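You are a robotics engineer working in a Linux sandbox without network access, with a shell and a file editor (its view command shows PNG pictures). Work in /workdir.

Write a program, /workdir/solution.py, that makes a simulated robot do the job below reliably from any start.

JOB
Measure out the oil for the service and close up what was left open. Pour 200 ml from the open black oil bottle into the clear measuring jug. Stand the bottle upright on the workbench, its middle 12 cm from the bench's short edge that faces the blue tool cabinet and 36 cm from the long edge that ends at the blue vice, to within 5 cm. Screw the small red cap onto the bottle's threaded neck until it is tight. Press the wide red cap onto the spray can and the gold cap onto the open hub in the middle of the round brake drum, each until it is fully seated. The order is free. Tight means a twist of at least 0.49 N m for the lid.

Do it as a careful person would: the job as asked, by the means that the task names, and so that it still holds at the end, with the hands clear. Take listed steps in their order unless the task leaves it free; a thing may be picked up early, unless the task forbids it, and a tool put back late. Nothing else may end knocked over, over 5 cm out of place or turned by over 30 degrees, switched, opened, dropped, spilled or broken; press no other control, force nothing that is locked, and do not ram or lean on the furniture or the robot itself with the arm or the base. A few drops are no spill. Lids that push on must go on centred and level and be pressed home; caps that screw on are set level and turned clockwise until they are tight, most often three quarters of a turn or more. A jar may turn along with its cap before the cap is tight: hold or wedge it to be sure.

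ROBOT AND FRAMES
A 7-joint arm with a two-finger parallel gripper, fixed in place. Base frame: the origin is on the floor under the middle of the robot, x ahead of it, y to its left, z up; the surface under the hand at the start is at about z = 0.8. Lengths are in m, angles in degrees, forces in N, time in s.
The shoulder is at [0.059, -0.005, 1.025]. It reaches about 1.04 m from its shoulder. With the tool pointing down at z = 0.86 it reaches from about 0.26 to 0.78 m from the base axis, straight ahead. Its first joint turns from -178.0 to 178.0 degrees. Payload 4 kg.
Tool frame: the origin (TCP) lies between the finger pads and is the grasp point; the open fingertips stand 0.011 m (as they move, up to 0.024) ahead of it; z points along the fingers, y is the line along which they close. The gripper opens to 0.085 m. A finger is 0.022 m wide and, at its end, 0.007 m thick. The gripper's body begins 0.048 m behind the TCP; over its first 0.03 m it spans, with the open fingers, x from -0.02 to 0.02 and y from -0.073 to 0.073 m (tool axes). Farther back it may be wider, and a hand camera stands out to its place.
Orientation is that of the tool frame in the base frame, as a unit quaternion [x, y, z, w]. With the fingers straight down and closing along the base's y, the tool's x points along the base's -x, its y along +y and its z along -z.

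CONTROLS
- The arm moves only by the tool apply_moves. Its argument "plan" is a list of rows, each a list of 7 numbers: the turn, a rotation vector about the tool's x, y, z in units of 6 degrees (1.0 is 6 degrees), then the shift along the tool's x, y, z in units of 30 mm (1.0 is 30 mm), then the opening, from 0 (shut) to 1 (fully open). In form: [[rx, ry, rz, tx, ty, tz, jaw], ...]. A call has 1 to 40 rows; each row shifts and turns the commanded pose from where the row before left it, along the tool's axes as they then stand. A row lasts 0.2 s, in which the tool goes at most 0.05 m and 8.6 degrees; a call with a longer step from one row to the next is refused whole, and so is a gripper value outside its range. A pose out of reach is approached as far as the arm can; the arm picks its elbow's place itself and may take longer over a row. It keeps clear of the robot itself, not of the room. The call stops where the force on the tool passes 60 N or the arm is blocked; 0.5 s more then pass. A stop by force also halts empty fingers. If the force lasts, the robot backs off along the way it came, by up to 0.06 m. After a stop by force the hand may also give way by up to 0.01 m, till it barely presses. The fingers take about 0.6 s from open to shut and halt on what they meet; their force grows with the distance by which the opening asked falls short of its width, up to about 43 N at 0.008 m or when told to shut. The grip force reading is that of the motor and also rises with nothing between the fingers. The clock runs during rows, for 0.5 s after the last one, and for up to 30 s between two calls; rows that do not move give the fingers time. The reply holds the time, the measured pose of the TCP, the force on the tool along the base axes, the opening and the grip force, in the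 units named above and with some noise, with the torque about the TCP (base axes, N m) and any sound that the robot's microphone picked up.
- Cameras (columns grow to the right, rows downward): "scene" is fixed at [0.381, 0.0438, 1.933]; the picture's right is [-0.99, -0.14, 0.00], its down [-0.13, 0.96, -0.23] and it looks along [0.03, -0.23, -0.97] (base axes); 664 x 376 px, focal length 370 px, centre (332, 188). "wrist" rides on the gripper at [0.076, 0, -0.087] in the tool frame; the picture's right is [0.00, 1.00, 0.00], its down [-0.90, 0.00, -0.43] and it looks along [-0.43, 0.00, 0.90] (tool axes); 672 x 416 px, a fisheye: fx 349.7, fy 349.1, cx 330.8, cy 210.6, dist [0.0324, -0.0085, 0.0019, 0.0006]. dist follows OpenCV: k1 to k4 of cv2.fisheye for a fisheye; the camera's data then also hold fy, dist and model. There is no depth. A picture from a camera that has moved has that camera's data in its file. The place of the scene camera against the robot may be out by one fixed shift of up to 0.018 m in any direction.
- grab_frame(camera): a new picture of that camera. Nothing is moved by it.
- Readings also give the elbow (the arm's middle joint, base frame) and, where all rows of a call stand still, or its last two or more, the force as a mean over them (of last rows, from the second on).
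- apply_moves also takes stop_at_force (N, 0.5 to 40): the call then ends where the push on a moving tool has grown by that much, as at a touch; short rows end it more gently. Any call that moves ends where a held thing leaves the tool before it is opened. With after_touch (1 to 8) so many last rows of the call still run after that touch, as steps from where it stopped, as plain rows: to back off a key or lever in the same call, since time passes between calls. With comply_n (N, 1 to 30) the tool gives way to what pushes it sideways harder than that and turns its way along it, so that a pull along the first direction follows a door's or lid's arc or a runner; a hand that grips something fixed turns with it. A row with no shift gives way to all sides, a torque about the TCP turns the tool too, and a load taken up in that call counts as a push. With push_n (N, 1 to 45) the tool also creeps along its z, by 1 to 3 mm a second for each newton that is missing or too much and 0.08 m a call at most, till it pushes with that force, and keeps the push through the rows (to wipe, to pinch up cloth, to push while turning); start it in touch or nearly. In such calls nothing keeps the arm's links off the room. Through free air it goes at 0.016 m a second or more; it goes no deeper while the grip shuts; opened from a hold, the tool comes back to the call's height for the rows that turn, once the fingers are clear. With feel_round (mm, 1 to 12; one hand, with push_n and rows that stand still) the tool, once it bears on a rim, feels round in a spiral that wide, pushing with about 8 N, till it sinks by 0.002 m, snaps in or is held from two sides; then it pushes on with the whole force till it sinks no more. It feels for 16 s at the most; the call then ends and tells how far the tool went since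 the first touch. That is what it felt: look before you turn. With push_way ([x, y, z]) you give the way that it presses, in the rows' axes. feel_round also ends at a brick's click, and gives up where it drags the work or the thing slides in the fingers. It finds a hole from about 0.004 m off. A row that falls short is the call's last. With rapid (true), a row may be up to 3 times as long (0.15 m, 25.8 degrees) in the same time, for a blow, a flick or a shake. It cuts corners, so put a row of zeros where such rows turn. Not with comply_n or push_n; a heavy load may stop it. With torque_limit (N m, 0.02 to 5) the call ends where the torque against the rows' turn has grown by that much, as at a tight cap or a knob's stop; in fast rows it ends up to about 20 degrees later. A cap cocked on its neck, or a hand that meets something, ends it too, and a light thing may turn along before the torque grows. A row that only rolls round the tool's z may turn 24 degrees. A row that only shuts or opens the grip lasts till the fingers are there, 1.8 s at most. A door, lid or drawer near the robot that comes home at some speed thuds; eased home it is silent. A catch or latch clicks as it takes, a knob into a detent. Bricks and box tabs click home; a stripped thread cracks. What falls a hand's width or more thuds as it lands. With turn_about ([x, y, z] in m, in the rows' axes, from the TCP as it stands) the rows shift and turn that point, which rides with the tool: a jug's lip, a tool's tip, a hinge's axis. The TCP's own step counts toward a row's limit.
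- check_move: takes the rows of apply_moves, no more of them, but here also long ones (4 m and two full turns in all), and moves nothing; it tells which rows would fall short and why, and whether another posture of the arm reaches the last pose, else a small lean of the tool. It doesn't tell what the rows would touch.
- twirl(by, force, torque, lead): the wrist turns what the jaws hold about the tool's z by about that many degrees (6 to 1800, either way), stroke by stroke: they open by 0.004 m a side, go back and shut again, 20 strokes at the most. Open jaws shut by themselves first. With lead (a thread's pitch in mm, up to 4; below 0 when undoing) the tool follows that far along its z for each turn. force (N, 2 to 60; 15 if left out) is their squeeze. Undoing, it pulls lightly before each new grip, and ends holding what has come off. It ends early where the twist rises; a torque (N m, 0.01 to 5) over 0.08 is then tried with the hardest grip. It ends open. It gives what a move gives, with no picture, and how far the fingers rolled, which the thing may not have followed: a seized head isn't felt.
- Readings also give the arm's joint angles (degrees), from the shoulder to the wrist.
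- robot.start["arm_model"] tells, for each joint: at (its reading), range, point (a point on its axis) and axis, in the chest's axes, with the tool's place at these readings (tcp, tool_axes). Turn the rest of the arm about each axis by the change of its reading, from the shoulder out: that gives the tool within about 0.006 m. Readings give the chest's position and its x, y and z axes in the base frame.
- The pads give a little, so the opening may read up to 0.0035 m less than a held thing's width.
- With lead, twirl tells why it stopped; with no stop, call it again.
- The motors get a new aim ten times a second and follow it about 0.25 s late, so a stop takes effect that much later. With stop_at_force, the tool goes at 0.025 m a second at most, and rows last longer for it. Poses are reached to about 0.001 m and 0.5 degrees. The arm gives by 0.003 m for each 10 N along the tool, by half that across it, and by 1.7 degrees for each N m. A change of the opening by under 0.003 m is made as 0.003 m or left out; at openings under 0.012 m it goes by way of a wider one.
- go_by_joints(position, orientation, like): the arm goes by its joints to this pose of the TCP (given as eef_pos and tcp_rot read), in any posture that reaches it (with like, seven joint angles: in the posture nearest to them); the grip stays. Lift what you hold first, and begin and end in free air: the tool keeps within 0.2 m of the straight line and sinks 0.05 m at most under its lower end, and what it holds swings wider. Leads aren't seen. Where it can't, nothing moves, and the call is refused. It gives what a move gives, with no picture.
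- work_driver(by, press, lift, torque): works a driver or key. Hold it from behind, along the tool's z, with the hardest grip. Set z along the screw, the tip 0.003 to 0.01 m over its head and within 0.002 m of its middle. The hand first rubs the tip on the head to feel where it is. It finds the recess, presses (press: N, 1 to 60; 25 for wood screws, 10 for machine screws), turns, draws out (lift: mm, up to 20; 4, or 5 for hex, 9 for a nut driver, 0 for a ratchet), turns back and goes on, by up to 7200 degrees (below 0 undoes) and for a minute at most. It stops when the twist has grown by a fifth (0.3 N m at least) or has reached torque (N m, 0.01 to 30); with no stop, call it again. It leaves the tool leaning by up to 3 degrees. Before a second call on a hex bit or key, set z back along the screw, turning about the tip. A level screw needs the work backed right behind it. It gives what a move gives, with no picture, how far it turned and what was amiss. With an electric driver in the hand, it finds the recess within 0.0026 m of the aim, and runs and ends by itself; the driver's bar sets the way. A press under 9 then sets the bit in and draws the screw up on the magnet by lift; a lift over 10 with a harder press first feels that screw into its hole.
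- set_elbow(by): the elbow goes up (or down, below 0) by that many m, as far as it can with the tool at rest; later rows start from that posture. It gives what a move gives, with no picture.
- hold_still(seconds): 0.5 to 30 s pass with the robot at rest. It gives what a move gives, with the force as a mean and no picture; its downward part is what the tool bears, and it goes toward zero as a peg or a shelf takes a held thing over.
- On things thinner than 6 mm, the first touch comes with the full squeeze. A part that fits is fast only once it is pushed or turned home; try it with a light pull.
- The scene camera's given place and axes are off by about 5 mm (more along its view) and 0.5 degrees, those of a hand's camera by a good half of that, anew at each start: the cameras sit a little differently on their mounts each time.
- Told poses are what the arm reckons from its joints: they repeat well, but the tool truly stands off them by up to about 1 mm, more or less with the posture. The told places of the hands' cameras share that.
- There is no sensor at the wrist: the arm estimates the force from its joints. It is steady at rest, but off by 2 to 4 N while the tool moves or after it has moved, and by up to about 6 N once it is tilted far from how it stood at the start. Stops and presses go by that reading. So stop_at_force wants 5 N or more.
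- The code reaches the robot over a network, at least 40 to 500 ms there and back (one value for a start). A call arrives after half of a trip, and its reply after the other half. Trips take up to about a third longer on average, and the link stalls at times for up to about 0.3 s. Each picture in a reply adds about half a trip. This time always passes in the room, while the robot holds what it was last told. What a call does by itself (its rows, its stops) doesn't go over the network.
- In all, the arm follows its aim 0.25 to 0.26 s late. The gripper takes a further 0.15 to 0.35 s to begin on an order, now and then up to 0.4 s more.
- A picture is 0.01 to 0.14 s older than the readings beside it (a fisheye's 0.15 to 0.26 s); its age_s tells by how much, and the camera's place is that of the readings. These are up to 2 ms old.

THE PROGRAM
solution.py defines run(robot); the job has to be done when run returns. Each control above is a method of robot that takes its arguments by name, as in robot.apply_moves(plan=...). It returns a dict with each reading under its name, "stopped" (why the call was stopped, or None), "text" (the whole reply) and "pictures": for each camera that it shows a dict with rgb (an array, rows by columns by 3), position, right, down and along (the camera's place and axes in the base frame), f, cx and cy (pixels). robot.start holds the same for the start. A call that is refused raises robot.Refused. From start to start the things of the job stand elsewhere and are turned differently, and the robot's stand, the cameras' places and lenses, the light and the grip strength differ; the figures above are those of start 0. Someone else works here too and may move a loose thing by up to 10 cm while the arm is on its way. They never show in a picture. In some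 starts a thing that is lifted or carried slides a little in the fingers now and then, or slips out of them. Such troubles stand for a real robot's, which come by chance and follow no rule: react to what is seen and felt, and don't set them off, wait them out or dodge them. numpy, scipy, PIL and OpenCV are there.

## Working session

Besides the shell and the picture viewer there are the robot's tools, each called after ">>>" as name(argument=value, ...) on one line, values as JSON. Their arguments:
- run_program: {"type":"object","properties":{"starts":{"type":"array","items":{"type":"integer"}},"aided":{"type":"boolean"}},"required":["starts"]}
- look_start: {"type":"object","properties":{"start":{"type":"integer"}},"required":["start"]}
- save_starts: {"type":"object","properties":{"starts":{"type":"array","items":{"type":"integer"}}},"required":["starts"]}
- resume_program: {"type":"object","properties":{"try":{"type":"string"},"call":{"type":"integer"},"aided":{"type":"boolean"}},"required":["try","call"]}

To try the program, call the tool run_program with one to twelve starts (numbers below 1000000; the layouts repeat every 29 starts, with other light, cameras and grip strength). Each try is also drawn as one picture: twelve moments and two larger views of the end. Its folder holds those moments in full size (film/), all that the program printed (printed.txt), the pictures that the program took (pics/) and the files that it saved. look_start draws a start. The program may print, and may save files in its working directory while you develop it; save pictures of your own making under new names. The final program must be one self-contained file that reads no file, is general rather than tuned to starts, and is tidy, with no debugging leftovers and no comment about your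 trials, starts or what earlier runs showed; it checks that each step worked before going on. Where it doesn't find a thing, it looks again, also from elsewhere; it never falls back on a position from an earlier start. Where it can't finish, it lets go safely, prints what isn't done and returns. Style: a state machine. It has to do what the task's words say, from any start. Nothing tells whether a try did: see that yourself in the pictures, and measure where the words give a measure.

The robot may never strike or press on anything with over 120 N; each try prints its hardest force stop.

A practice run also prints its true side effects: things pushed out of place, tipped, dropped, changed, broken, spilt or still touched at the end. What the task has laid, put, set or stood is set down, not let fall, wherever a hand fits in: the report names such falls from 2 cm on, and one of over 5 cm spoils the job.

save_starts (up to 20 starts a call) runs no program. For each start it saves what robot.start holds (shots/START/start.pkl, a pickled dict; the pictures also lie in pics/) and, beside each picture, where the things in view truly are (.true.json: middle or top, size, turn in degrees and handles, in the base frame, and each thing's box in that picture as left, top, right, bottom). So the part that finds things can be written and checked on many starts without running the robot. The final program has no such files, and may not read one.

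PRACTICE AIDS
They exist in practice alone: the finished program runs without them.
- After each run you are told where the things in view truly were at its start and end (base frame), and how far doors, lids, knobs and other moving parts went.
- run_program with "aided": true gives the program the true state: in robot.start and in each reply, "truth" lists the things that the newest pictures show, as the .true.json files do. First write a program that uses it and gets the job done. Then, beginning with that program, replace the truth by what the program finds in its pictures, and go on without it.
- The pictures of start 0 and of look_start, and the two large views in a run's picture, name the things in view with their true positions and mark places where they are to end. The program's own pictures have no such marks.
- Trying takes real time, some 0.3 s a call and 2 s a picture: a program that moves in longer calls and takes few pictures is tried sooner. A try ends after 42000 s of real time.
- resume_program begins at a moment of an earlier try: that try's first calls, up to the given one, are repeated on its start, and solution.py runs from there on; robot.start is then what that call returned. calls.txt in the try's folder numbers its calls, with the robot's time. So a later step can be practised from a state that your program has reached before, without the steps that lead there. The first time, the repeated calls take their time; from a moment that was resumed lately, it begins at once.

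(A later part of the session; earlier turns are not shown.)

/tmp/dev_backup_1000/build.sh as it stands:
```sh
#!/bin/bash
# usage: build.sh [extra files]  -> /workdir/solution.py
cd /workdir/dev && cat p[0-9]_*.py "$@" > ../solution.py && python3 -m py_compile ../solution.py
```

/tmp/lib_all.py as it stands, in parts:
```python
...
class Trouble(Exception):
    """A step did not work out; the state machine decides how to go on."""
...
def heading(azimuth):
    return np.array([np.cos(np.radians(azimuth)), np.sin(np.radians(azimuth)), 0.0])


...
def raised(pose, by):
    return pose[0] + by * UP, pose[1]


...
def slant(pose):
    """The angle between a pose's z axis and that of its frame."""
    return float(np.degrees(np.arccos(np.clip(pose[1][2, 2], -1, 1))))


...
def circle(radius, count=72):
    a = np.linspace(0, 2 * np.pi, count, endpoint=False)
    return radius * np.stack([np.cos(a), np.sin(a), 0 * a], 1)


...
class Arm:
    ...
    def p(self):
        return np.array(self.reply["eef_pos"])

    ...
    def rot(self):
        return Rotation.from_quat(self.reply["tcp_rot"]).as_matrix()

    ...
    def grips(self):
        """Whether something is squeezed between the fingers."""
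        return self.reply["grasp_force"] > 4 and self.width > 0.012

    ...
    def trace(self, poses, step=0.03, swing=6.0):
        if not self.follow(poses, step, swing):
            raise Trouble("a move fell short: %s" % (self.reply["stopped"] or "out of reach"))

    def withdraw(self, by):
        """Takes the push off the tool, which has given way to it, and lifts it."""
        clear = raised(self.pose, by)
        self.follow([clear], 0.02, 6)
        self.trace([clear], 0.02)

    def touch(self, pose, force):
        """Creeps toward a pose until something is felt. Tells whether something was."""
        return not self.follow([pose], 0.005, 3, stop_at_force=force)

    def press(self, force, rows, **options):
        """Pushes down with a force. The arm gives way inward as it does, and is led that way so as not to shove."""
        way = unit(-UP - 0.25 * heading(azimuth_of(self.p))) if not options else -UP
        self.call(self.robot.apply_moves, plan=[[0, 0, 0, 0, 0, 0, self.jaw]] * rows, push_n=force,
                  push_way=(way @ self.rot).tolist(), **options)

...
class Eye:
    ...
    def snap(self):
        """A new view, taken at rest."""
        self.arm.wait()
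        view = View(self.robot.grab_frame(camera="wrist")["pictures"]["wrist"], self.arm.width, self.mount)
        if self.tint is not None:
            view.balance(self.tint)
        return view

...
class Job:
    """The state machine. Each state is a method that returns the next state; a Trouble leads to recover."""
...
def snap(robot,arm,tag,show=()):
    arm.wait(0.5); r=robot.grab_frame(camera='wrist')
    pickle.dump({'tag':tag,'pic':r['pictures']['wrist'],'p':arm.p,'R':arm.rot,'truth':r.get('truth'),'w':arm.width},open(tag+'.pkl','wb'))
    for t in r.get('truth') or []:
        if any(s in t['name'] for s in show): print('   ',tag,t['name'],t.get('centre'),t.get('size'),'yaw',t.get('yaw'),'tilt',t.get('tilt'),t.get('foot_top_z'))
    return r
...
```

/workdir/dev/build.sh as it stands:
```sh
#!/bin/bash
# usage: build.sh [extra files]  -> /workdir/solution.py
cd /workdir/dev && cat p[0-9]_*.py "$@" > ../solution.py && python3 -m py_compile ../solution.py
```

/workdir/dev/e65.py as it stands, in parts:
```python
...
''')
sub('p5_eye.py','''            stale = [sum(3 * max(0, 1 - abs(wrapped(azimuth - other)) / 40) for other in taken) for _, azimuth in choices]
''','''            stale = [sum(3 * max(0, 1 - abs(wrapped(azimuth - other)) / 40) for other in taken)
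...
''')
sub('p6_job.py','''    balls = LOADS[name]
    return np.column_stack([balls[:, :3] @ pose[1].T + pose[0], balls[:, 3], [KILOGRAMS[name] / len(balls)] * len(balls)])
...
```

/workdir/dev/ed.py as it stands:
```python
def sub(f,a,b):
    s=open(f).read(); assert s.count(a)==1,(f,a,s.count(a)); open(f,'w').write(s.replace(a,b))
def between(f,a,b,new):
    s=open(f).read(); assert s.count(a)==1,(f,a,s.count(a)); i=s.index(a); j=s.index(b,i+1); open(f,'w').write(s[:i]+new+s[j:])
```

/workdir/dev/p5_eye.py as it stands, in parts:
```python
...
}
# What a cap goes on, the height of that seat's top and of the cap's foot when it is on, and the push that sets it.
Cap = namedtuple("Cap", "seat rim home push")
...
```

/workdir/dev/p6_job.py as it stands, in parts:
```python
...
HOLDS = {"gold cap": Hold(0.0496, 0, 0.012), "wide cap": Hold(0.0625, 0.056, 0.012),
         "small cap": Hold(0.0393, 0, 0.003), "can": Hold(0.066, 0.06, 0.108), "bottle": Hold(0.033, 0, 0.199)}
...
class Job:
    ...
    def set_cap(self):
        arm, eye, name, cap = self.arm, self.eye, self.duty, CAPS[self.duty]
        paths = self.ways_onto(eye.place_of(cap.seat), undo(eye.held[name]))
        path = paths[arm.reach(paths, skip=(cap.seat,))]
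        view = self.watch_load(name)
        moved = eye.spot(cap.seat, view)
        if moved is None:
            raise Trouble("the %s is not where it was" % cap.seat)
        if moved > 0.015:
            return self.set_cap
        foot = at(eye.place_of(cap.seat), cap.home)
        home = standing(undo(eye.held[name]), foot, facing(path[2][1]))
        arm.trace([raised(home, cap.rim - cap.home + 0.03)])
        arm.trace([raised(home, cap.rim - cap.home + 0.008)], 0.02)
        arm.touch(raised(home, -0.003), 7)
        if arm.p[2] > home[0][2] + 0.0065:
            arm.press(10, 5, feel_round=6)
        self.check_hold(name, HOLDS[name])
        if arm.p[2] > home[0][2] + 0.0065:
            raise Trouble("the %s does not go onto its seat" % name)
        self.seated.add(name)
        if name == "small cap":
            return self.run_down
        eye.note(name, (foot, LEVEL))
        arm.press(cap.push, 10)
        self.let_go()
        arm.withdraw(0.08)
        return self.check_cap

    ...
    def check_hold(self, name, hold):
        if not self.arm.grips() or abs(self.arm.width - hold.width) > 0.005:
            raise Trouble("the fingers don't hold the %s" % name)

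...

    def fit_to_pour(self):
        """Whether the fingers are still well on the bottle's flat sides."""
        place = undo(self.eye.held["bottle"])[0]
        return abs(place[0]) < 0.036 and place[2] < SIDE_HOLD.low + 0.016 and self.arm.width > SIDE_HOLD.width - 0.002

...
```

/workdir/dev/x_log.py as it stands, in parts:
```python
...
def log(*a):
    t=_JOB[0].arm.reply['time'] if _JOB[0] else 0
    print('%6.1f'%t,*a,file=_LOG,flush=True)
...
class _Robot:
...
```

```bash
cd /workdir; sed -n 280,327p dev/p4_find.py; cat dev/t60.py; cat dev/exp17.py; cat dev/x_log.py; cat dev/x_nopour.py; cat dev/ed.py
```

```text
        pose, quality = max(found, key=lambda result: result[1] - slant(result[0]) / 6000)
        middle = middle_of(name, pose)
    return (pose[0], turn(UP, azimuth_of(pose[1][:, 2])) @ turn([0, 1, 0], slant(pose))), quality


def shows_hollow(name, view, pose):
    """Whether a standing cap shows its inside, which lies in shade, rather than its top."""
    top = at(pose[0], SHAPES[name].height)
    away, radius = azimuth_of(top - view.place), 0.95 * TOP_RIMS[name][:, 0].max()
    far_half = top + [[share * radius * heading(away + aside) for aside in range(-75, 76, 15)]
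                      for share in (0.5, 0.7, 0.85)]
    around = view.pixel(Grid(top, 0.15, 0.005).points(0))
    bench = sample(view.rgb[..., 0], around)[sample(view.maps["bench"], around) > 0.5]
    shade = np.percentile(sample(view.rgb[..., 0], view.pixel(far_half)), 25)
    return len(bench) > 50 and shade < 0.92 * np.median(bench)


# The heights of the jug's floor, and of where the oil's band seems to begin.
JUG_FLOOR, BAND_FOOT = 0.0031, 0.001


def jug_radius(height):
    return 0.0466 + 0.072 * height


def jug_millilitres(level):
    return 1e6 * np.pi / (3 * 0.072) * (jug_radius(level) ** 3 - jug_radius(JUG_FLOOR) ** 3)


def read_oil(view, jug):
    """The millilitres in the jug, from the amber band that the oil makes on its near wall; None if none shows."""
    heights = np.arange(-0.012, 0.065, 0.0002)
    ways = np.array([heading(azimuth_of(view.place - jug) + aside) for aside in range(-45, 46)])
    rgb = sample(view.rgb, view.pixel(jug + jug_radius(heights)[:, None, None] * ways + heights[:, None, None] * UP))
    glare = ndimage.maximum_filter1d((rgb[40:240, :, 0] > 248).mean(0), 5)
    colours = np.log(rgb[:, glare <= np.percentile(glare, 30) + 0.02] + 10)
    red, amber = (ndimage.gaussian_filter1d(np.median(colours[..., 0] - colours[..., k], 1), 4) for k in (1, 2))
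    rising = int(np.argmax(np.diff(amber[:110])))
    bare, full = amber[:rising + 1].min(), amber[rising:rising + 60].max()
    falling = rising + 20 + np.flatnonzero(red[rising + 20:] < red[rising:-20] - 0.045)
    if full - bare < 0.08 or not len(falling):
        return None
    low = heights[np.flatnonzero(amber[:rising + 60] < bare + 0.2 * (full - bare))[-1]]
    camera = view.place[2] - BENCH_Z
    level = (heights[falling[0]] - low) * camera / (camera - low) + BAND_FOOT
    return jug_millilitres(level) if abs(low) < 0.008 and level > JUG_FLOOR else None


from t20 import *
import re,glob
def sets(run):
    S,last=[],-9
    for m in re.finditer(r'v(\d+) OIL ([\d.]+|None)',open(f'/workdir/runs/{run}/log.txt').read()):
        n=int(m[1])
        if n!=last+1: S.append([])
        S[-1].append(n); last=n
    return S
TRUE={('053_start290',16):175,('053_start290',31):225,('053_start293',15):192,('053_start293',30):219}
G=read_oil.__globals__; old=(G['jug_radius'],G['jug_millilitres'])
def use(r0,k,foot):
    G['jug_radius']=lambda h:r0+k*h; G['jug_millilitres']=lambda l:1e6*np.pi/(3*k)*((r0+k*l)**3-(r0+k*0.0031)**3); G['BAND_FOOT']=foot
for run in ['053_start290','053_start293']+sorted(r.split('/')[-1] for r in glob.glob('/workdir/runs/041_*')):
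    for S in sets(run):
        L=[load(run,n) for n in S]; out=[]
        for par in ((0.0466,0.072,0.001),(0.0483,0.062,0.001)):
            use(*par); out.append([(lambda r:r and round(r))(read_oil(v,d['things']['jug'][0])) for d,v in L])
        print(run,S[0],'true',TRUE.get((run,S[0])),*out,'dist',[round(float(np.linalg.norm(v.place-d['things']['jug'][0]-0.03*UP)),2) for d,v in L])
def run(robot):
    job=_JOB[0]=Job(_Robot(robot)); arm,eye=job.arm,job.eye
    st=int(os.getcwd().split('start')[-1]); rng=np.random.default_rng(st)
    job.todo=['wide cap','small cap']
    def report(tag,home):
        name=job.duty; cap=CAPS[name]
        z=arm.p[2]-home[0][2]; eye.snap(); T=_TRUTH[0]
        if name in T and cap.seat in T: log('  EXP',name,tag,'z-home %.1f'%(1e3*z),'true tilt',T[name]['tilt'],'true z %.3f'%T[name]['centre'][2],'off',(1e3*(np.array(T[name]['centre'])-T[cap.seat]['centre'])[:2]@arm.rot[:2,:2]).round(0),'seat tilt',T[cap.seat]['tilt'],'w',arm.width,'lean %.0f'%(180-slant(arm.pose)),arm.sounds)
        else: log('  EXP',name,tag,'z-home %.1f'%(1e3*z),'not in truth',list(T))
    OFFS={n:[(0,0),(2,0),(-2,0),(0,2),(3.5,0),(-3.5,0),(0,-3.5)] for n in job.todo}
    def set_cap():
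        name=job.duty; cap=CAPS[name]; offs=OFFS[name]
        while offs:
            paths=job.ways_onto(eye.place_of(cap.seat),undo(eye.held[name])); path=paths[arm.reach(paths,skip=(cap.seat,))]
            eye.spot(cap.seat,job.watch_load(name)); off=offs.pop(0)
            f=facing(path[2][1]); foot=at(eye.place_of(cap.seat),cap.home)+1e-3*(off[0]*heading(f)+off[1]*heading(f+90))
            home=standing(undo(eye.held[name]),foot,f)
            arm.trace([raised(home,cap.rim-cap.home+0.03)]); arm.trace([raised(home,cap.rim-cap.home+0.008)],0.02)
            arm.touch(raised(home,-0.003),7); z=arm.p[2]-home[0][2]; report('touch %s'%(off,),home)
            if z>0.0065 and 'snap' not in arm.sounds:
                arm.press(10,5,feel_round=6); report('felt',home)
            if 'snap' in arm.sounds: job.let_go(); arm.withdraw(0.08); job.todo.remove(name); return job.choose
            arm.withdraw(0.06)
        job.put_down(name,*job.spare_poses(name))
        job.todo.remove(name); return job.choose
    set_cap.__name__='set_cap'; job.set_cap=set_cap
    try: job.run()
    finally: log('end: calls',job.robot.n,'real %.0f s'%(time.time()-_T0),'todo',job.todo,'failures',dict(job.failures))


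# ---- dev logging (not part of the final program)
import os, pickle, sys, time
_LOG=open('log.txt','w'); _N=[0]; _TRUTH=[None]; _JOB=[None]; _T0=time.time()
def log(*a):
    t=_JOB[0].arm.reply['time'] if _JOB[0] else 0
    print('%6.1f'%t,*a,file=_LOG,flush=True)
def _key(t):
    n=t['name']
    if n=='lid': return 'small cap' if max(t['size'])<0.055 else 'wide cap'
    return {'grease cap':'gold cap','motor oil bottle':'bottle','measuring jug':'jug','penetrating oil can':'can','brake drum':'drum','mower cylinder head':'head'}.get(n)
_SEEN={}; TORQUE=True
def _true(name):
    t=(_TRUTH[0] or {}).get(name)
    if t is None: return None
    c=np.array(t['centre'])
    return c-0.015*heading(t['yaw']) if name=='jug' else c
def _mid(name,pose): return pose[0]+pose[1][:,2]*{'bottle':.1115,'small cap':.011,'wide cap':.023,'gold cap':.015,'can':.081}.get(name,0)
class _Robot:
    def __init__(s,r): s.r=r; s.start=r.start; s.Refused=r.Refused; s.n=0
    def __getattr__(s,k):
        f=getattr(s.r,k)
        def g(**kw):
            s.n+=1
            try: r=f(**kw)
            except s.r.Refused as e: log('   REFUSED',k,str(e)[:150]); raise
            extra=[l for l in r['text'].split('\n') if l.split(':')[0].strip() not in ('time','eef_pos','tcp_rot','force','torque','gripper_width','grasp_force','joint angles','elbow','chest position','chest axes','mean force','',"joints allow a turn about the tool's z of",'stops so far') and k!='grab_frame']
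            opt={a:b for a,b in kw.items() if a in('push_n','feel_round','stop_at_force')}
            roll=k=='apply_moves' and sys._getframe(4).f_code.co_name=='twist'
            if r.get('stopped') or any('heard' in l for l in extra) or ('push_n' in opt and not roll):
                log('   #%d'%s.n,k,opt,r['eef_pos'],'F',r['force'],'w',r['gripper_width'],'|'.join(extra)[:200])
            if r.get('truth'):
                _TRUTH[0]={_key(t):t for t in r['truth'] if _key(t)}
                for n,t in _TRUTH[0].items():
                    held=_JOB[0] and (n in _JOB[0].eye.held or (n=='small cap' and n in _JOB[0].seated))
                    if n in _SEEN and not held and not _SEEN[n][2] and np.linalg.norm(np.array(t['centre'])-_SEEN[n][0])>0.004: log('   MOVED',n,_SEEN[n][0],'(t=%.1f)'%_SEEN[n][1],'->',t['centre'],'yaw',t['yaw'],'tilt',t['tilt'])
                    _SEEN[n]=(t['centre'],_JOB[0].arm.reply['time'],held)
            if TORQUE and roll:
                T=_TRUTH[0] or {}; rel='rel %.1f yaw %.1f tilt %s'%(wrapped(T['small cap']['yaw']-T['bottle']['yaw'],180),T['bottle']['yaw'],T['bottle']['tilt']) if 'small cap' in T and 'bottle' in T else ''
                log('      roll',round(kw['plan'][0][2]*6,1),'az %.1f'%facing(Rotation.from_quat(r['tcp_rot']).as_matrix()),'T',r['torque'],'F',r['force'],r['eef_pos'],rel)
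            s.last=r
            return r
        return g
def _snap(self,_f=Eye.snap):
    v=_f(self); r=self.robot.last; _N[0]+=1; who=sys._getframe(1).f_code.co_name
    pickle.dump({'pic':r['pictures']['wrist'],'p':self.arm.p,'R':self.arm.rot,'w':self.arm.width,'truth':_TRUTH[0] if r.get('truth') else None,'mount':self.mount,'tint':self.tint,'things':dict(self.things),'held':dict(self.held),'who':who,'corner':self.corner},open('v%02d.pkl'%_N[0],'wb'))
    return v
Eye.snap=_snap
_Q=[]
def best_fit(*a,_f=best_fit,**k):
    r=_f(*a,**k); _Q.append(r[1]); return r
def _spot(self,name,*views,_f=Eye.spot):
    _Q.clear(); r=_f(self,name,*views); t=_true(name); P=self.things[name]
    log('  v%02d spot'%_N[0],name,'moved',None if r is None else round(r*1e3,1),'q',np.round(_Q[:5],2),'tilt',tilt_of(P),*(('err',(1e3*(_mid(name,P)-t)[:2]).round(1),'true tilt',_TRUTH[0][name]['tilt']) if t is not None else (P[0].round(4),)))
    return r
Eye.spot=_spot
def _survey(self,names,*a,_f=Eye.survey):
    r=_f(self,names,*a); log('  v%02d survey'%_N[0],{n:self.things[n][0][:2].round(3).tolist() if n in self.things else None for n in names},'missed',r); return r
Eye.survey=_survey
def _refit(self,name,view,_f=Eye.refit_load):
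    b=self.held[name]; a=_f(self,name,view); t=(_TRUTH[0] or {}).get(name); W=chain(self.arm.pose,a)
    log('  v%02d refit'%_N[0],name,'same' if a is b else (1e3*(_mid(name,a)-_mid(name,b))).round(1),round(angle_between(a[1],b[1]),1),'w',self.arm.width,*(('err',(1e3*(np.array(t['centre'])-_mid(name,W))).round(1),'tilt',t['tilt'],'model %.1f'%np.degrees(np.arccos(min(1,W[1][2,2])))) if t else ()))
    return a
Eye.refit_load=_refit
def _follow(self,poses,*a,_f=Arm.follow,**k):
    r=_f(self,poses,*a,**k)
    if not r and not self.reply['stopped']: log('   SHORT',(1e3*(self.p-poses[-1][0])).round(1),round(angle_between(self.rot,poses[-1][1]),1),self.reply['joint angles'],self.reply['text'][-200:].replace('\n','|'))
    return r
Arm.follow=_follow
def read_oil(*a,_f=read_oil):
    r=_f(*a); log('  v%02d OIL'%_N[0],r); return r
def _weigh(self,n,_f=Gauge.weigh):
    _f(self,n); j=_JOB[0]; t=np.degrees(np.arccos(np.clip(j.arm.rot[2]@j.eye.held['bottle'][1][:,2],-1,1))); w=self.weights(); T=(_TRUTH[0] or {}).get('bottle',{})
    log('      weigh tilt %.2f F %.3f'%(t,n),'n',len(self.rest),'poured %.1f ahead %.1f left %.0f sd %.0f'%(self.poured(t,0),self.poured(t,1.4),w@self.left,np.sqrt(w@self.left**2-(w@self.left)**2)),'true tilt',T.get('tilt'),'real %.0f'%(time.time()-_T0))
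Gauge.weigh=_weigh
def _remains(self,_f=Gauge.remains):
    r=_f(self); w=self.weights(); log('  METERED %.1f sd %.1f left %.0f brisk %.1f scale %.2f'%(w@self.out,np.sqrt(max(0,w@self.out**2-(w@self.out)**2)),r,w@self.briskness,w@self.scale)); return r
Gauge.remains=_remains
def _wrap(name,show=False):
    f=getattr(Job,name)
    def g(self,*a,**k):
        if not show: log('#%d'%self.robot.n,name,self.duty,'(real %.0f)'%(time.time()-_T0))
        try: r=f(self,*a,**k)
        except Trouble as e:
            if not show: log('TROUBLE',e)
            raise
        if show: log('    ',name,[x for x in a if isinstance(x,(int,float,str))],'->',r if r is not None else '','w',self.arm.width,self.arm.reply['grasp_force'],'z',self.arm.p[2],'lean %.0f'%np.degrees(np.arccos(-np.clip(self.arm.rot[2,2],-1,1))))
        return r
    g.__name__=name; setattr(Job,name,g)
for _n in 'survey choose take_cap fetch_cap set_cap press_cap check_cap take_bottle find_jug check_oil aim pour stand_bottle run_down wedge check_bottle recover finish shift put_down'.split():
    if hasattr(Job,_n): _wrap(_n)
for _n in 'tighten take set_down'.split(): _wrap(_n,True)
SKIP=()
def run(robot):
    job=_JOB[0]=Job(_Robot(robot))
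    if 'pour' in SKIP:
        def pour(self): self.tip(0); self.oil,self.oil_unread=200.,True; return self.stand_bottle
        Job.pour=pour
    for d in SKIP:
        if d in job.todo: job.todo.remove(d)
    try: job.run()
    finally: log('end: calls',job.robot.n,'real %.0f s'%(time.time()-_T0),'cpu %.0f'%time.process_time(),'todo',job.todo,'failures',dict(job.failures))
SKIP=('pour',)
def sub(f,a,b):
    s=open(f).read(); assert s.count(a)==1,(f,a,s.count(a)); open(f,'w').write(s.replace(a,b))
def between(f,a,b,new):
    s=open(f).read(); assert s.count(a)==1,(f,a,s.count(a)); i=s.index(a); j=s.index(b,i+1); open(f,'w').write(s[:i]+new+s[j:])
```

```bash
cd /workdir/dev; export OMP_NUM_THREADS=1; cat t20.py | head -30; sed -i 's/for par in ((0.0466,0.072,0.001),(0.0483,0.062,0.001))/for par in ((0.0466,0.072,0.001),(0.0483,0.062,0.0016))/' t60.py; ./build.sh; time python3 t60.py 2>&1 | tail -40
```

```text
from sv import *
def load(run,n):
    d=pickle.load(open(f'/workdir/runs/{run}/v{n:02d}.pkl','rb')); v=View(d['pic'],d['w'],d['mount']); v.balance(d['tint']); return d,v
if __name__=='__main__':
    ims=[]
    for run,n in (('028_start33',9),('028_start2',9),('028_start8',12),('028_start2',12),('028_start8',21),('028_start8',18)):
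        d,v=load(run,n); (name,pose),=d['held'].items(); W=chain((d['p'],d['R']),pose)
        pts,nm,ct,sn=SHAPES[name].outline(v,W); uv=v.pixel(pts@W[1].T+W[0]); im=bgr(v.rgb)
        for u,s in zip(uv,sn): cv2.circle(im,tuple(np.int32(u)),1,(0,255,0) if s else (255,0,255),-1)
        ims.append(im)
    cv2.imwrite('v.png',np.vstack([np.hstack(ims[i:i+2]) for i in (0,2,4)]))
053_start290 16 true 175 [160, 164, 172, 167] [175, 176, 193, 187] dist [0.28, 0.28, 0.28, 0.28]
053_start290 31 true 225 [200, 208, 213, 213] [218, 221, 227, 236] dist [0.28, 0.28, 0.28, 0.28]
053_start293 15 true 192 [171, 177, 175] [182, 190, 187] dist [0.28, 0.28, 0.28]
053_start293 30 true 219 [194, 203, 201, 199] [209, 218, 217, 213] dist [0.28, 0.28, 0.28, 0.28]
041_start290 25 true None [183, 188, 204, 190] [198, 203, 211, 209] dist [0.28, 0.28, 0.28, 0.28]
041_start290 36 true None [221, 207, 212, 209] [237, 222, 226, 221] dist [0.28, 0.28, 0.28, 0.28]
041_start291 22 true None [185, 187, 183] [202, 198, 196] dist [0.28, 0.28, 0.28]
041_start291 32 true None [203, 203, 206] [219, 215, 215] dist [0.28, 0.28, 0.28]
041_start293 24 true None [166, 172, 174] [178, 187, 185] dist [0.28, 0.28, 0.28]
041_start293 34 true None [192, 196, 200] [207, 212, 212] dist [0.28, 0.28, 0.28]
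041_start300 24 true None [165, 165, 162] [179, 175, 177] dist [0.28, 0.28, 0.28]
041_start300 34 true None [191, 192, 195] [206, 205, 211] dist [0.28, 0.28, 0.28]
041_start304 25 true None [166, 168, 164] [178, 179, 178] dist [0.28, 0.28, 0.28]
041_start304 35 true None [198, 204, 201] [214, 219, 215] dist [0.28, 0.28, 0.28]
041_start306 40 true None [161, 165, 166] [174, 176, 174] dist [0.29, 0.29, 0.29]
041_start306 50 true None [195, 196, 196] [207, 208, 208] dist [0.29, 0.29, 0.29]
041_start309 23 true None [161, 161, 165] [173, 175, 177] dist [0.28, 0.28, 0.28]
041_start309 34 true None [197, 199, 198] [214, 213, 211] dist [0.28, 0.28, 0.28]
041_start312 23 true None [174, 180, 165, 181] [186, 194, 175, 189] dist [0.28, 0.28, 0.28, 0.28]
041_start312 34 true None [198, 195, 222, 206, 200] [211, 212, 211, 218, 214] dist [0.28, 0.28, 0.28, 0.28, 0.28]
041_start315 25 true None [172, 165, 164] [180, 177, 178] dist [0.28, 0.28, 0.28]
041_start315 35 true None [207, 201, 206] [219, 214, 220] dist [0.28, 0.28, 0.28]
041_start318 23 true None [175, 179, 179] [187, 192, 190] dist [0.28, 0.28, 0.28]
041_start318 33 true None [185, 192, 195, 190] [198, 205, 208, 200] dist [0.28, 0.28, 0.28, 0.28]
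real	0m3.098s
user	0m3.001s
sys	0m0.092s
```

```bash
cd /workdir/dev; export OMP_NUM_THREADS=1; mkdir -p bak4; cp p[0-9]_*.py bak4/; cat > e66.py <<'EOF'
from ed import *
sub('p4_find.py','''# The heights of the jug's floor, and of where the oil's band seems to begin.
JUG_FLOOR, BAND_FOOT = 0.0031, 0.001


def jug_radius(height):
    return 0.0466 + 0.072 * height


def jug_millilitres(level):
    return 1e6 * np.pi / (3 * 0.072) * (jug_radius(level) ** 3 - jug_radius(JUG_FLOOR) ** 3)
''','''# The heights of the jug's floor and of where the oil's band seems to begin, and how the jug widens upward.
JUG_FLOOR, BAND_FOOT, JUG_FLARE = 0.0031, 0.0018, 0.062


def jug_radius(height):
    return 0.0483 + JUG_FLARE * height


def jug_millilitres(level):
    return 1e6 * np.pi / (3 * JUG_FLARE) * (jug_radius(level) ** 3 - jug_radius(JUG_FLOOR) ** 3)
''')
between('p5_eye.py','# What a cap goes on,','LOOSE =','''# What a cap goes on, the height of that seat's top and of the cap's foot when it is on, the push that sets it, and
# how far short of home it may stop unpressed. A cap that stops higher stands cocked, or on the seat's rim.
Cap = namedtuple("Cap", "seat rim home push short")
CAPS = {"gold cap": Cap("drum", 0.068, 0.060, 24, 0.0027), "wide cap": Cap("can", 0.161, 0.130, 14, 0.0065),
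        "small cap": Cap("bottle", 0.223, 0.205, 18, 0.0065)}
''')
sub('p6_job.py','''        arm.trace([raised(home, cap.rim - cap.home + 0.008)], 0.02)
        arm.touch(raised(home, -0.003), 7)
        if arm.p[2] > home[0][2] + 0.0065:
            arm.press(10, 5, feel_round=6)
        self.check_hold(name, HOLDS[name])
        if arm.p[2] > home[0][2] + 0.0065:
            raise Trouble("the %s does not go onto its seat" % name)
''','''        down = self.lower_onto_seat(home)
        self.check_hold(name, HOLDS[name])
        if not down:
            raise Trouble("the %s does not go onto its seat" % name)
''')
sub('p6_job.py','''    def fit_to_pour(self):''','''    def lower_onto_seat(self, home):
        """Lowers the cap toward the tool's pose at which it is home. Tells whether it has gone over its seat.

        Where it catches on the rim it feels round; since that rocks the bottle, the small cap first taps all round.
        """
        arm, cap = self.arm, CAPS[self.duty]

        def is_down():
            return arm.p[2] < home[0][2] + cap.short or "snap" in arm.sounds

        taps = [*circle(0.0016, 6), *circle(0.003, 10)] if self.duty == "small cap" else []
        for number, aside in enumerate([np.zeros(3), *taps]):
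            if number:
                arm.withdraw(0.004)
            aim = home[0] + aside, home[1]
            arm.trace([raised(aim, cap.rim - cap.home + 0.008)], 0.02)
            arm.touch(raised(aim, -0.003), 7)
            if is_down() or not arm.grips():
                return is_down()
        arm.press(10, 5, feel_round=6)
        return is_down()

    def fit_to_pour(self):''')
EOF
python3 e66.py; grep -n "sounds" p6_job.py
```

```text
254:        self.arm.sounds = ""
316:        if "snap" not in self.arm.sounds:
335:            if "snap" not in arm.sounds:
339:        if "snap" not in arm.sounds:
708:            return arm.p[2] < home[0][2] + cap.short or "snap" in arm.sounds
```

```bash
cd /workdir/dev; cat > exp19.py <<'EOF'
def run(robot):
    job=_JOB[0]=Job(_Robot(robot)); arm,eye=job.arm,job.eye
    st=int(os.getcwd().split('start')[-1]); rng=np.random.default_rng(st)
    job.todo=['small cap','gold cap']
    def report(tag,home):
        name=job.duty; cap=CAPS[name]
        z=arm.p[2]-home[0][2]; eye.snap(); T=_TRUTH[0]
        if name in T and cap.seat in T: log('  EXP',name,tag,'z-home %.1f'%(1e3*z),'true tilt',T[name]['tilt'],'true z %.3f'%T[name]['centre'][2],'off',(1e3*(np.array(T[name]['centre'])-T[cap.seat]['centre'])[:2]@arm.rot[:2,:2]).round(0),'seat tilt',T[cap.seat]['tilt'],'w',arm.width,'lean %.0f'%(180-slant(arm.pose)),arm.sounds)
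        else: log('  EXP',name,tag,'z-home %.1f'%(1e3*z),'not in truth',list(T))
    OFFS={'small cap':[(r,rng.uniform(0,360)) for r in (1.5,2,2.5,3.5)],'gold cap':[(2.5,rng.uniform(0,360))]}
    real=Job.lower_onto_seat
    def lower(home):
        name=job.duty; cap=CAPS[name]; offs=OFFS[name]
        while True:
            r,a=offs.pop(0) if offs else (0,0); n=job.robot.n
            h=home[0]+1e-3*r*heading(a),home[1]
            ok=real(job,h); report('offset %.1f at %.0f -> %s, %d calls'%(r,a,ok,job.robot.n-n),h)
            if not offs or not arm.grips(): return ok
            arm.withdraw(0.035)
    job.lower_onto_seat=lower
    def wedge(): job.todo.remove('small cap'); return job.choose
    job.wedge=wedge
    try: job.run()
    finally: log('end: calls',job.robot.n,'real %.0f s'%(time.time()-_T0),'todo',job.todo,'failures',dict(job.failures))
EOF
./build.sh x_log.py exp19.py
```

```text
(no output)
```

>>> run_program(starts=[604,2,8,13], aided=true)

```text
start 604: the program ran to its end; ended at 436 s after 296 calls; force stops 0; side effects: none; picture: runs/054_start604/film.png
truly, at the start (base frame, m): motor oil bottle middle [0.366, 0.453, 0.911], turned 7.0 degrees; measuring jug middle [0.557, 0.437, 0.872], turned 167.0 degrees; workbench top top [0.6, 0.38, 0.8], turned 180.0 degrees; penetrating oil can middle [0.798, 0.398, 0.881], turned 86.0 degrees; brake drum middle [0.719, -0.003, 0.834], turned -87.0 degrees; vice jaw middle [0.29, -0.05, 0.87], slid to -0.0 (shut 0.0, open 0.08); vice screw bar middle [0.215, -0.05, 0.846], turned to -0.0 degrees (shut 0.0, open 200.0); lid middle [0.48, 0.06, 0.811], turned 180.0 degrees; spark plug middle [0.54, 0.17, 0.843], turned -166.0 degrees; grease cap middle [0.58, -0.06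, 0.815], turned 180.0 degrees
truly, at the end (base frame, m): motor oil bottle middle [0.323, 0.483, 0.911], turned 33.0 degrees; measuring jug middle [0.557, 0.437, 0.872], turned 167.0 degrees; workbench top top [0.6, 0.38, 0.8], turned 180.0 degrees; penetrating oil can middle [0.798, 0.398, 0.881], turned 86.0 degrees; brake drum middle [0.719, -0.003, 0.834], turned -87.0 degrees; grease cap middle [0.719, -0.003, 0.875], turned -166.0 degrees; wheel nut middle [0.682, 0.03, 0.856], turned -87.0 degrees; wheel nut middle [0.685, -0.04, 0.856], turned -87.0 degrees; wheel nut middle [0.753, 0.034, 0.856], turned -87.0 degrees; wheel nut middle [0.756, -0.037, 0.856], turned -87.0 degrees; spark plug middle [0.54, 0.17, 0.843], turned -166.0 degrees; mower cylinder head middle [0.54, 0.17, 0.818], turned -166.0 degrees; vice jaw middle [0.29, -0.05, 0.87], slid to -0.0 (shut 0.0, open 0.08); lid middle [0.78, 0.21, 0.823], turned 180.0 degrees; first side latch middle [0.931, 0.096, 0.835], turned to 55.0 degrees (shut 0.0, open 80.0)
truly, parts that move: vice jaw slides from 0 (shut) to 80 (open) mm: -0 at the start, -0 to -0 on the way, -0 at the end; vice screw bar turns from 0 (shut) to 200 (open) degrees: -0 at the start, -0 to -0 on the way, -0 at the end; first side latch turns from 0 (shut) to 80 (open) degrees: 55 at the start, 55 to 55 on the way, 55 at the end
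run_down: the bottle does not show under the hand
set_cap: the gold cap does not go onto its seat

start 2: the program ran to its end; ended at 608 s after 361 calls; force stops 0; side effects: none; picture: runs/054_start2/film.png
truly, at the start (base frame, m): motor oil bottle middle [0.395, -0.037, 0.911], turned 42.0 degrees; measuring jug middle [0.611, 0.045, 0.872], turned -62.0 degrees; workbench top top [0.693, -0.156, 0.8], turned 135.0 degrees; penetrating oil can middle [0.785, -0.091, 0.881], turned 143.0 degrees; brake drum middle [0.59, -0.559, 0.834], turned 124.0 degrees; vice jaw middle [0.169, -0.24, 0.87], slid to -0.0 (shut 0.0, open 0.08); vice screw bar middle [0.117, -0.187, 0.846], turned to -0.0 degrees (shut 0.0, open 200.0); lid middle [0.382, -0.297, 0.811], turned 135.0 degrees; grease cap middle [0.368, -0.453, 0.815], turned 135.0 degrees; spark plug middle [0.502, -0.262, 0.843], turned 149.0 degrees; mower cylinder head middle [0.502, -0.262, 0.818], turned 149.0 degrees
truly, at the end (base frame, m): motor oil bottle middle [0.395, -0.032, 0.911], turned 13.0 degrees; measuring jug middle [0.611, 0.045, 0.872], turned -62.0 degrees; workbench top top [0.693, -0.156, 0.8], turned 135.0 degrees; penetrating oil can middle [0.785, -0.091, 0.881], turned 143.0 degrees; brake drum middle [0.59, -0.559, 0.834], turned 124.0 degrees; lid middle [0.395, -0.032, 1.016], turned 80.0 degrees; spark plug middle [0.502, -0.262, 0.843], turned 149.0 degrees; vice jaw middle [0.169, -0.24, 0.87], slid to -0.0 (shut 0.0, open 0.08); mower cylinder head middle [0.502, -0.262, 0.818], turned 149.0 degrees; vice screw bar middle [0.117, -0.187, 0.846], turned to -0.0 degrees (shut 0.0, open 200.0)
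truly, parts that move: vice jaw slides from 0 (shut) to 80 (open) mm: -0 at the start, -0 to -0 on the way, -0 at the end; vice screw bar turns from 0 (shut) to 200 (open) degrees: -0 at the start, -0 to -0 on the way, -0 at the end; first side latch turns from 0 (shut) to 80 (open) degrees: 55 at the start, 55 to 55 on the way, 55 at the end; second front latch turns from 0 (shut) to 80 (open) degrees: 55 at the start, 55 to 55 on the way, 55 at the end
set_cap: the small cap does not go onto its seat

start 8: the program ran to its end; ended at 351 s after 240 calls; force stops 0; side effects: none; picture: runs/054_start8/film.png
truly, at the start (base frame, m): motor oil bottle middle [0.49, 0.583, 0.911], turned -177.0 degrees; measuring jug middle [0.388, 0.72, 0.872], turned 0.0 degrees; workbench top top [0.55, 0.63, 0.8], turned 180.0 degrees; penetrating oil can middle [0.628, 0.647, 0.881], turned -68.0 degrees; brake drum middle [0.768, 0.206, 0.834], turned -39.0 degrees; vice jaw middle [0.24, 0.2, 0.87], slid to -0.0 (shut 0.0, open 0.08); vice screw bar middle [0.165, 0.2, 0.846], turned to -0.0 degrees (shut 0.0, open 200.0); grease cap middle [0.53, 0.19, 0.815], turned 180.0 degrees; lid middle [0.43, 0.31, 0.811], turned 180.0 degrees
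truly, at the end (base frame, m): motor oil bottle middle [0.49, 0.583, 0.911], turned -177.0 degrees; measuring jug middle [0.388, 0.72, 0.872], turned 0.0 degrees; workbench top top [0.55, 0.63, 0.8], turned 180.0 degrees; penetrating oil can middle [0.628, 0.647, 0.881], turned -68.0 degrees; brake drum middle [0.768, 0.206, 0.834], turned -39.0 degrees
truly, parts that move: vice jaw slides from 0 (shut) to 80 (open) mm: -0 at the start, -0 to -0 on the way, -0 at the end; vice screw bar turns from 0 (shut) to 200 (open) degrees: -0 at the start, -0 to -0 on the way, -0 at the end; first side latch turns from 0 (shut) to 80 (open) degrees: 55 at the start, 55 to 55 on the way, 55 at the end; second front latch turns from 0 (shut) to 80 (open) degrees: 55 at the start, 55 to 55 on the way, 55 at the end
take_cap: the hand can't get at the bottle
set_cap: the arm was stopped on its way: the held thing left the tool; the commanded pose is now the measured one
take_cap: the hand can't get at the bottle
take_cap: the hand can't get at the bottle
take_cap: the hand can't get at the bottle
take_cap: the hand can't get at the bottle
Not done: the small cap is not tight on the bottle

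start 13: the program ran to its end; ended at 325 s after 224 calls; force stops 0; side effects: none; picture: runs/054_start13/film.png
truly, at the start (base frame, m): motor oil bottle middle [0.454, 0.113, 0.911], turned 89.0 degrees; measuring jug middle [0.663, 0.249, 0.872], turned 51.0 degrees; workbench top top [0.7, 0.18, 0.8], turned 180.0 degrees; penetrating oil can middle [0.86, 0.123, 0.881], turned -113.0 degrees; brake drum middle [0.879, -0.184, 0.834], turned 78.0 degrees; spark plug middle [0.64, -0.03, 0.843], turned -166.0 degrees; mower cylinder head middle [0.64, -0.03, 0.818], turned -166.0 degrees
truly, at the end (base frame, m): motor oil bottle middle [0.458, 0.116, 0.911], turned 40.0 degrees; measuring jug middle [0.663, 0.249, 0.872], turned 51.0 degrees; workbench top top [0.7, 0.18, 0.8], turned 180.0 degrees; penetrating oil can middle [0.86, 0.123, 0.881], turned -113.0 degrees; brake drum middle [0.879, -0.184, 0.834], turned 78.0 degrees; grease cap middle [0.879, -0.184, 0.875], turned -177.0 degrees; wheel nut middle [0.852, -0.143, 0.856], turned 78.0 degrees; wheel nut middle [0.837, -0.212, 0.856], turned 78.0 degrees; wheel nut middle [0.921, -0.157, 0.856], turned 78.0 degrees; wheel nut middle [0.906, -0.226, 0.856], turned 78.0 degrees; spark plug middle [0.64, -0.03, 0.843], turned -166.0 degrees; mower cylinder head middle [0.64, -0.03, 0.818], turned -166.0 degrees; lid middle [0.88, 0.01, 0.823], turned 180.0 degrees; first side latch middle [1.031, -0.104, 0.835], turned to 55.0 degrees (shut 0.0, open 80.0); lid middle [0.458, 0.116, 1.016], turned 4.0 degrees
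truly, parts that move: vice jaw slides from 0 (shut) to 80 (open) mm: -0 at the start, -0 to -0 on the way, -0 at the end; vice screw bar turns from 0 (shut) to 200 (open) degrees: -0 at the start, -0 to -0 on the way, -0 at the end; first side latch turns from 0 (shut) to 80 (open) degrees: 55 at the start, 55 to 55 on the way, 55 at the end
```

```bash
cd /workdir; for s in 604 2 8 13; do echo == $s; grep -E "EXP|TROUBLE|MOVED|end:" runs/054_start$s/log.txt | cut -c1-220; done
```

```text
== 604
  99.3   EXP small cap offset 1.5 at 84 -> True, 22 calls z-home 3.1 true tilt 0 true z 1.019 off [0. 0.] seat tilt 0 w 0.0393 lean 2 
 186.8   EXP small cap offset 2.0 at 2 -> False, 67 calls z-home 18.0 true tilt 1 true z 1.034 off [-11.  -6.] seat tilt 0 w 0.0393 lean 2 
 242.3   EXP small cap offset 2.5 at 3 -> True, 50 calls z-home 2.6 true tilt 0 true z 1.019 off [ 0. -1.] seat tilt 0 w 0.0393 lean 2 
 242.3    MOVED bottle [0.365, 0.453, 0.912] (t=242.3) -> [0.315, 0.476, 0.912] yaw 5.0 tilt 1
 248.3   EXP small cap offset 3.5 at 89 -> True, 2 calls z-home -3.1 true tilt 1 true z 1.013 off [-50. -26.] seat tilt 0 w 0.0393 lean 1 
 248.3    MOVED bottle [0.315, 0.477, 0.912] (t=248.3) -> [0.315, 0.496, 0.913] yaw 33.0 tilt 8
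 258.0 TROUBLE the bottle does not show under the hand
 259.5    MOVED bottle [0.315, 0.496, 0.913] (t=258.0) -> [0.311, 0.502, 0.913] yaw 33.0 tilt 11
 261.3    MOVED bottle [0.311, 0.502, 0.913] (t=259.5) -> [0.318, 0.492, 0.913] yaw 33.0 tilt 5
 262.9    MOVED bottle [0.318, 0.492, 0.913] (t=261.3) -> [0.322, 0.484, 0.912] yaw 33.0 tilt 1
 336.6   EXP gold cap offset 2.5 at 319 -> False, 3 calls z-home 4.0 true tilt 0 true z 0.876 off [0. 1.] seat tilt 0 w 0.0492 lean 1 
 336.6 TROUBLE the gold cap does not go onto its seat
 420.1   EXP gold cap offset 0.0 at 0 -> True, 2 calls z-home 0.9 true tilt 0 true z 0.876 off [ 1. -0.] seat tilt 0 w 0.0492 lean 1 
 436.1 end: calls 296 real 632 s todo [] failures {'small cap': 1, 'gold cap': 1}
== 2
 110.2   EXP small cap offset 1.5 at 94 -> True, 26 calls z-home 2.8 true tilt 0 true z 1.019 off [0. 0.] seat tilt 0 w 0.0396 lean 1 
 110.2    MOVED bottle [0.395, -0.037, 0.912] (t=110.2) -> [0.397, -0.033, 0.912] yaw 39.0 tilt 0
 207.5   EXP small cap offset 2.0 at 107 -> True, 67 calls z-home 2.3 true tilt 0 true z 1.019 off [0. 0.] seat tilt 0 w 0.0396 lean 1 
 207.5    MOVED bottle [0.397, -0.034, 0.912] (t=207.5) -> [0.395, -0.03, 0.912] yaw 48.0 tilt 0
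 316.0   EXP small cap offset 2.5 at 293 -> False, 67 calls z-home 17.5 true tilt 1 true z 1.034 off [-8. -1.] seat tilt 0 w 0.0396 lean 1 
 425.3   EXP small cap offset 3.5 at 33 -> False, 67 calls z-home 18.2 true tilt 2 true z 1.035 off [-9. -1.] seat tilt 2 w 0.0396 lean 1 
 425.3 TROUBLE the small cap does not go onto its seat
 533.6   EXP gold cap offset 2.5 at 216 -> True, 3 calls z-home 1.5 true tilt 1 true z 0.877 off [-0. -1.] seat tilt 0 w 0.0496 lean 26 
 589.3   EXP small cap offset 0.0 at 0 -> True, 2 calls z-home 2.8 true tilt 0 true z 1.019 off [1. 1.] seat tilt 0 w 0.0391 lean 1 
 607.6 end: calls 361 real 715 s todo [] failures {'small cap': 1}
== 8
  44.0 TROUBLE the hand can't get at the bottle
  99.1 TROUBLE the arm was stopped on its way: the held thing left the tool; the commanded pose is now the measured one
 166.6   EXP gold cap offset 2.5 at 313 -> True, 3 calls z-home 0.4 true tilt 0 true z 0.877 off [-0.  1.] seat tilt 0 w 0.0496 lean 16 
 185.1 TROUBLE the hand can't get at the bottle
 228.0 TROUBLE the hand can't get at the bottle
 270.2 TROUBLE the hand can't get at the bottle
 312.1 TROUBLE the hand can't get at the bottle
 350.4 end: calls 240 real 326 s todo ['small cap'] failures {'small cap': 10, 'gold cap': 1}
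== 13
  69.6   EXP small cap offset 1.5 at 311 -> True, 2 calls z-home 2.3 true tilt 0 true z 1.019 off [ 1. -0.] seat tilt 0 w 0.0391 lean 2 
  80.3   EXP small cap offset 2.0 at 308 -> True, 6 calls z-home 2.3 true tilt 0 true z 1.019 off [0. 0.] seat tilt 0 w 0.0391 lean 2 
 170.3   EXP small cap offset 2.5 at 292 -> False, 67 calls z-home 17.2 true tilt 0 true z 1.034 off [-1.  3.] seat tilt 0 w 0.0391 lean 2 
 242.5    MOVED bottle [0.454, 0.112, 0.911] (t=241.0) -> [0.457, 0.117, 0.912] yaw 85.0 tilt 0
 260.1   EXP small cap offset 3.5 at 94 -> True, 67 calls z-home 1.1 true tilt 0 true z 1.018 off [0. 0.] seat tilt 0 w 0.0391 lean 1 
 312.6   EXP gold cap offset 2.5 at 28 -> True, 3 calls z-home 1.0 true tilt 1 true z 0.877 off [0. 1.] seat tilt 0 w 0.0496 lean 35 
 325.3 end: calls 224 real 414 s todo [] failures {}
```

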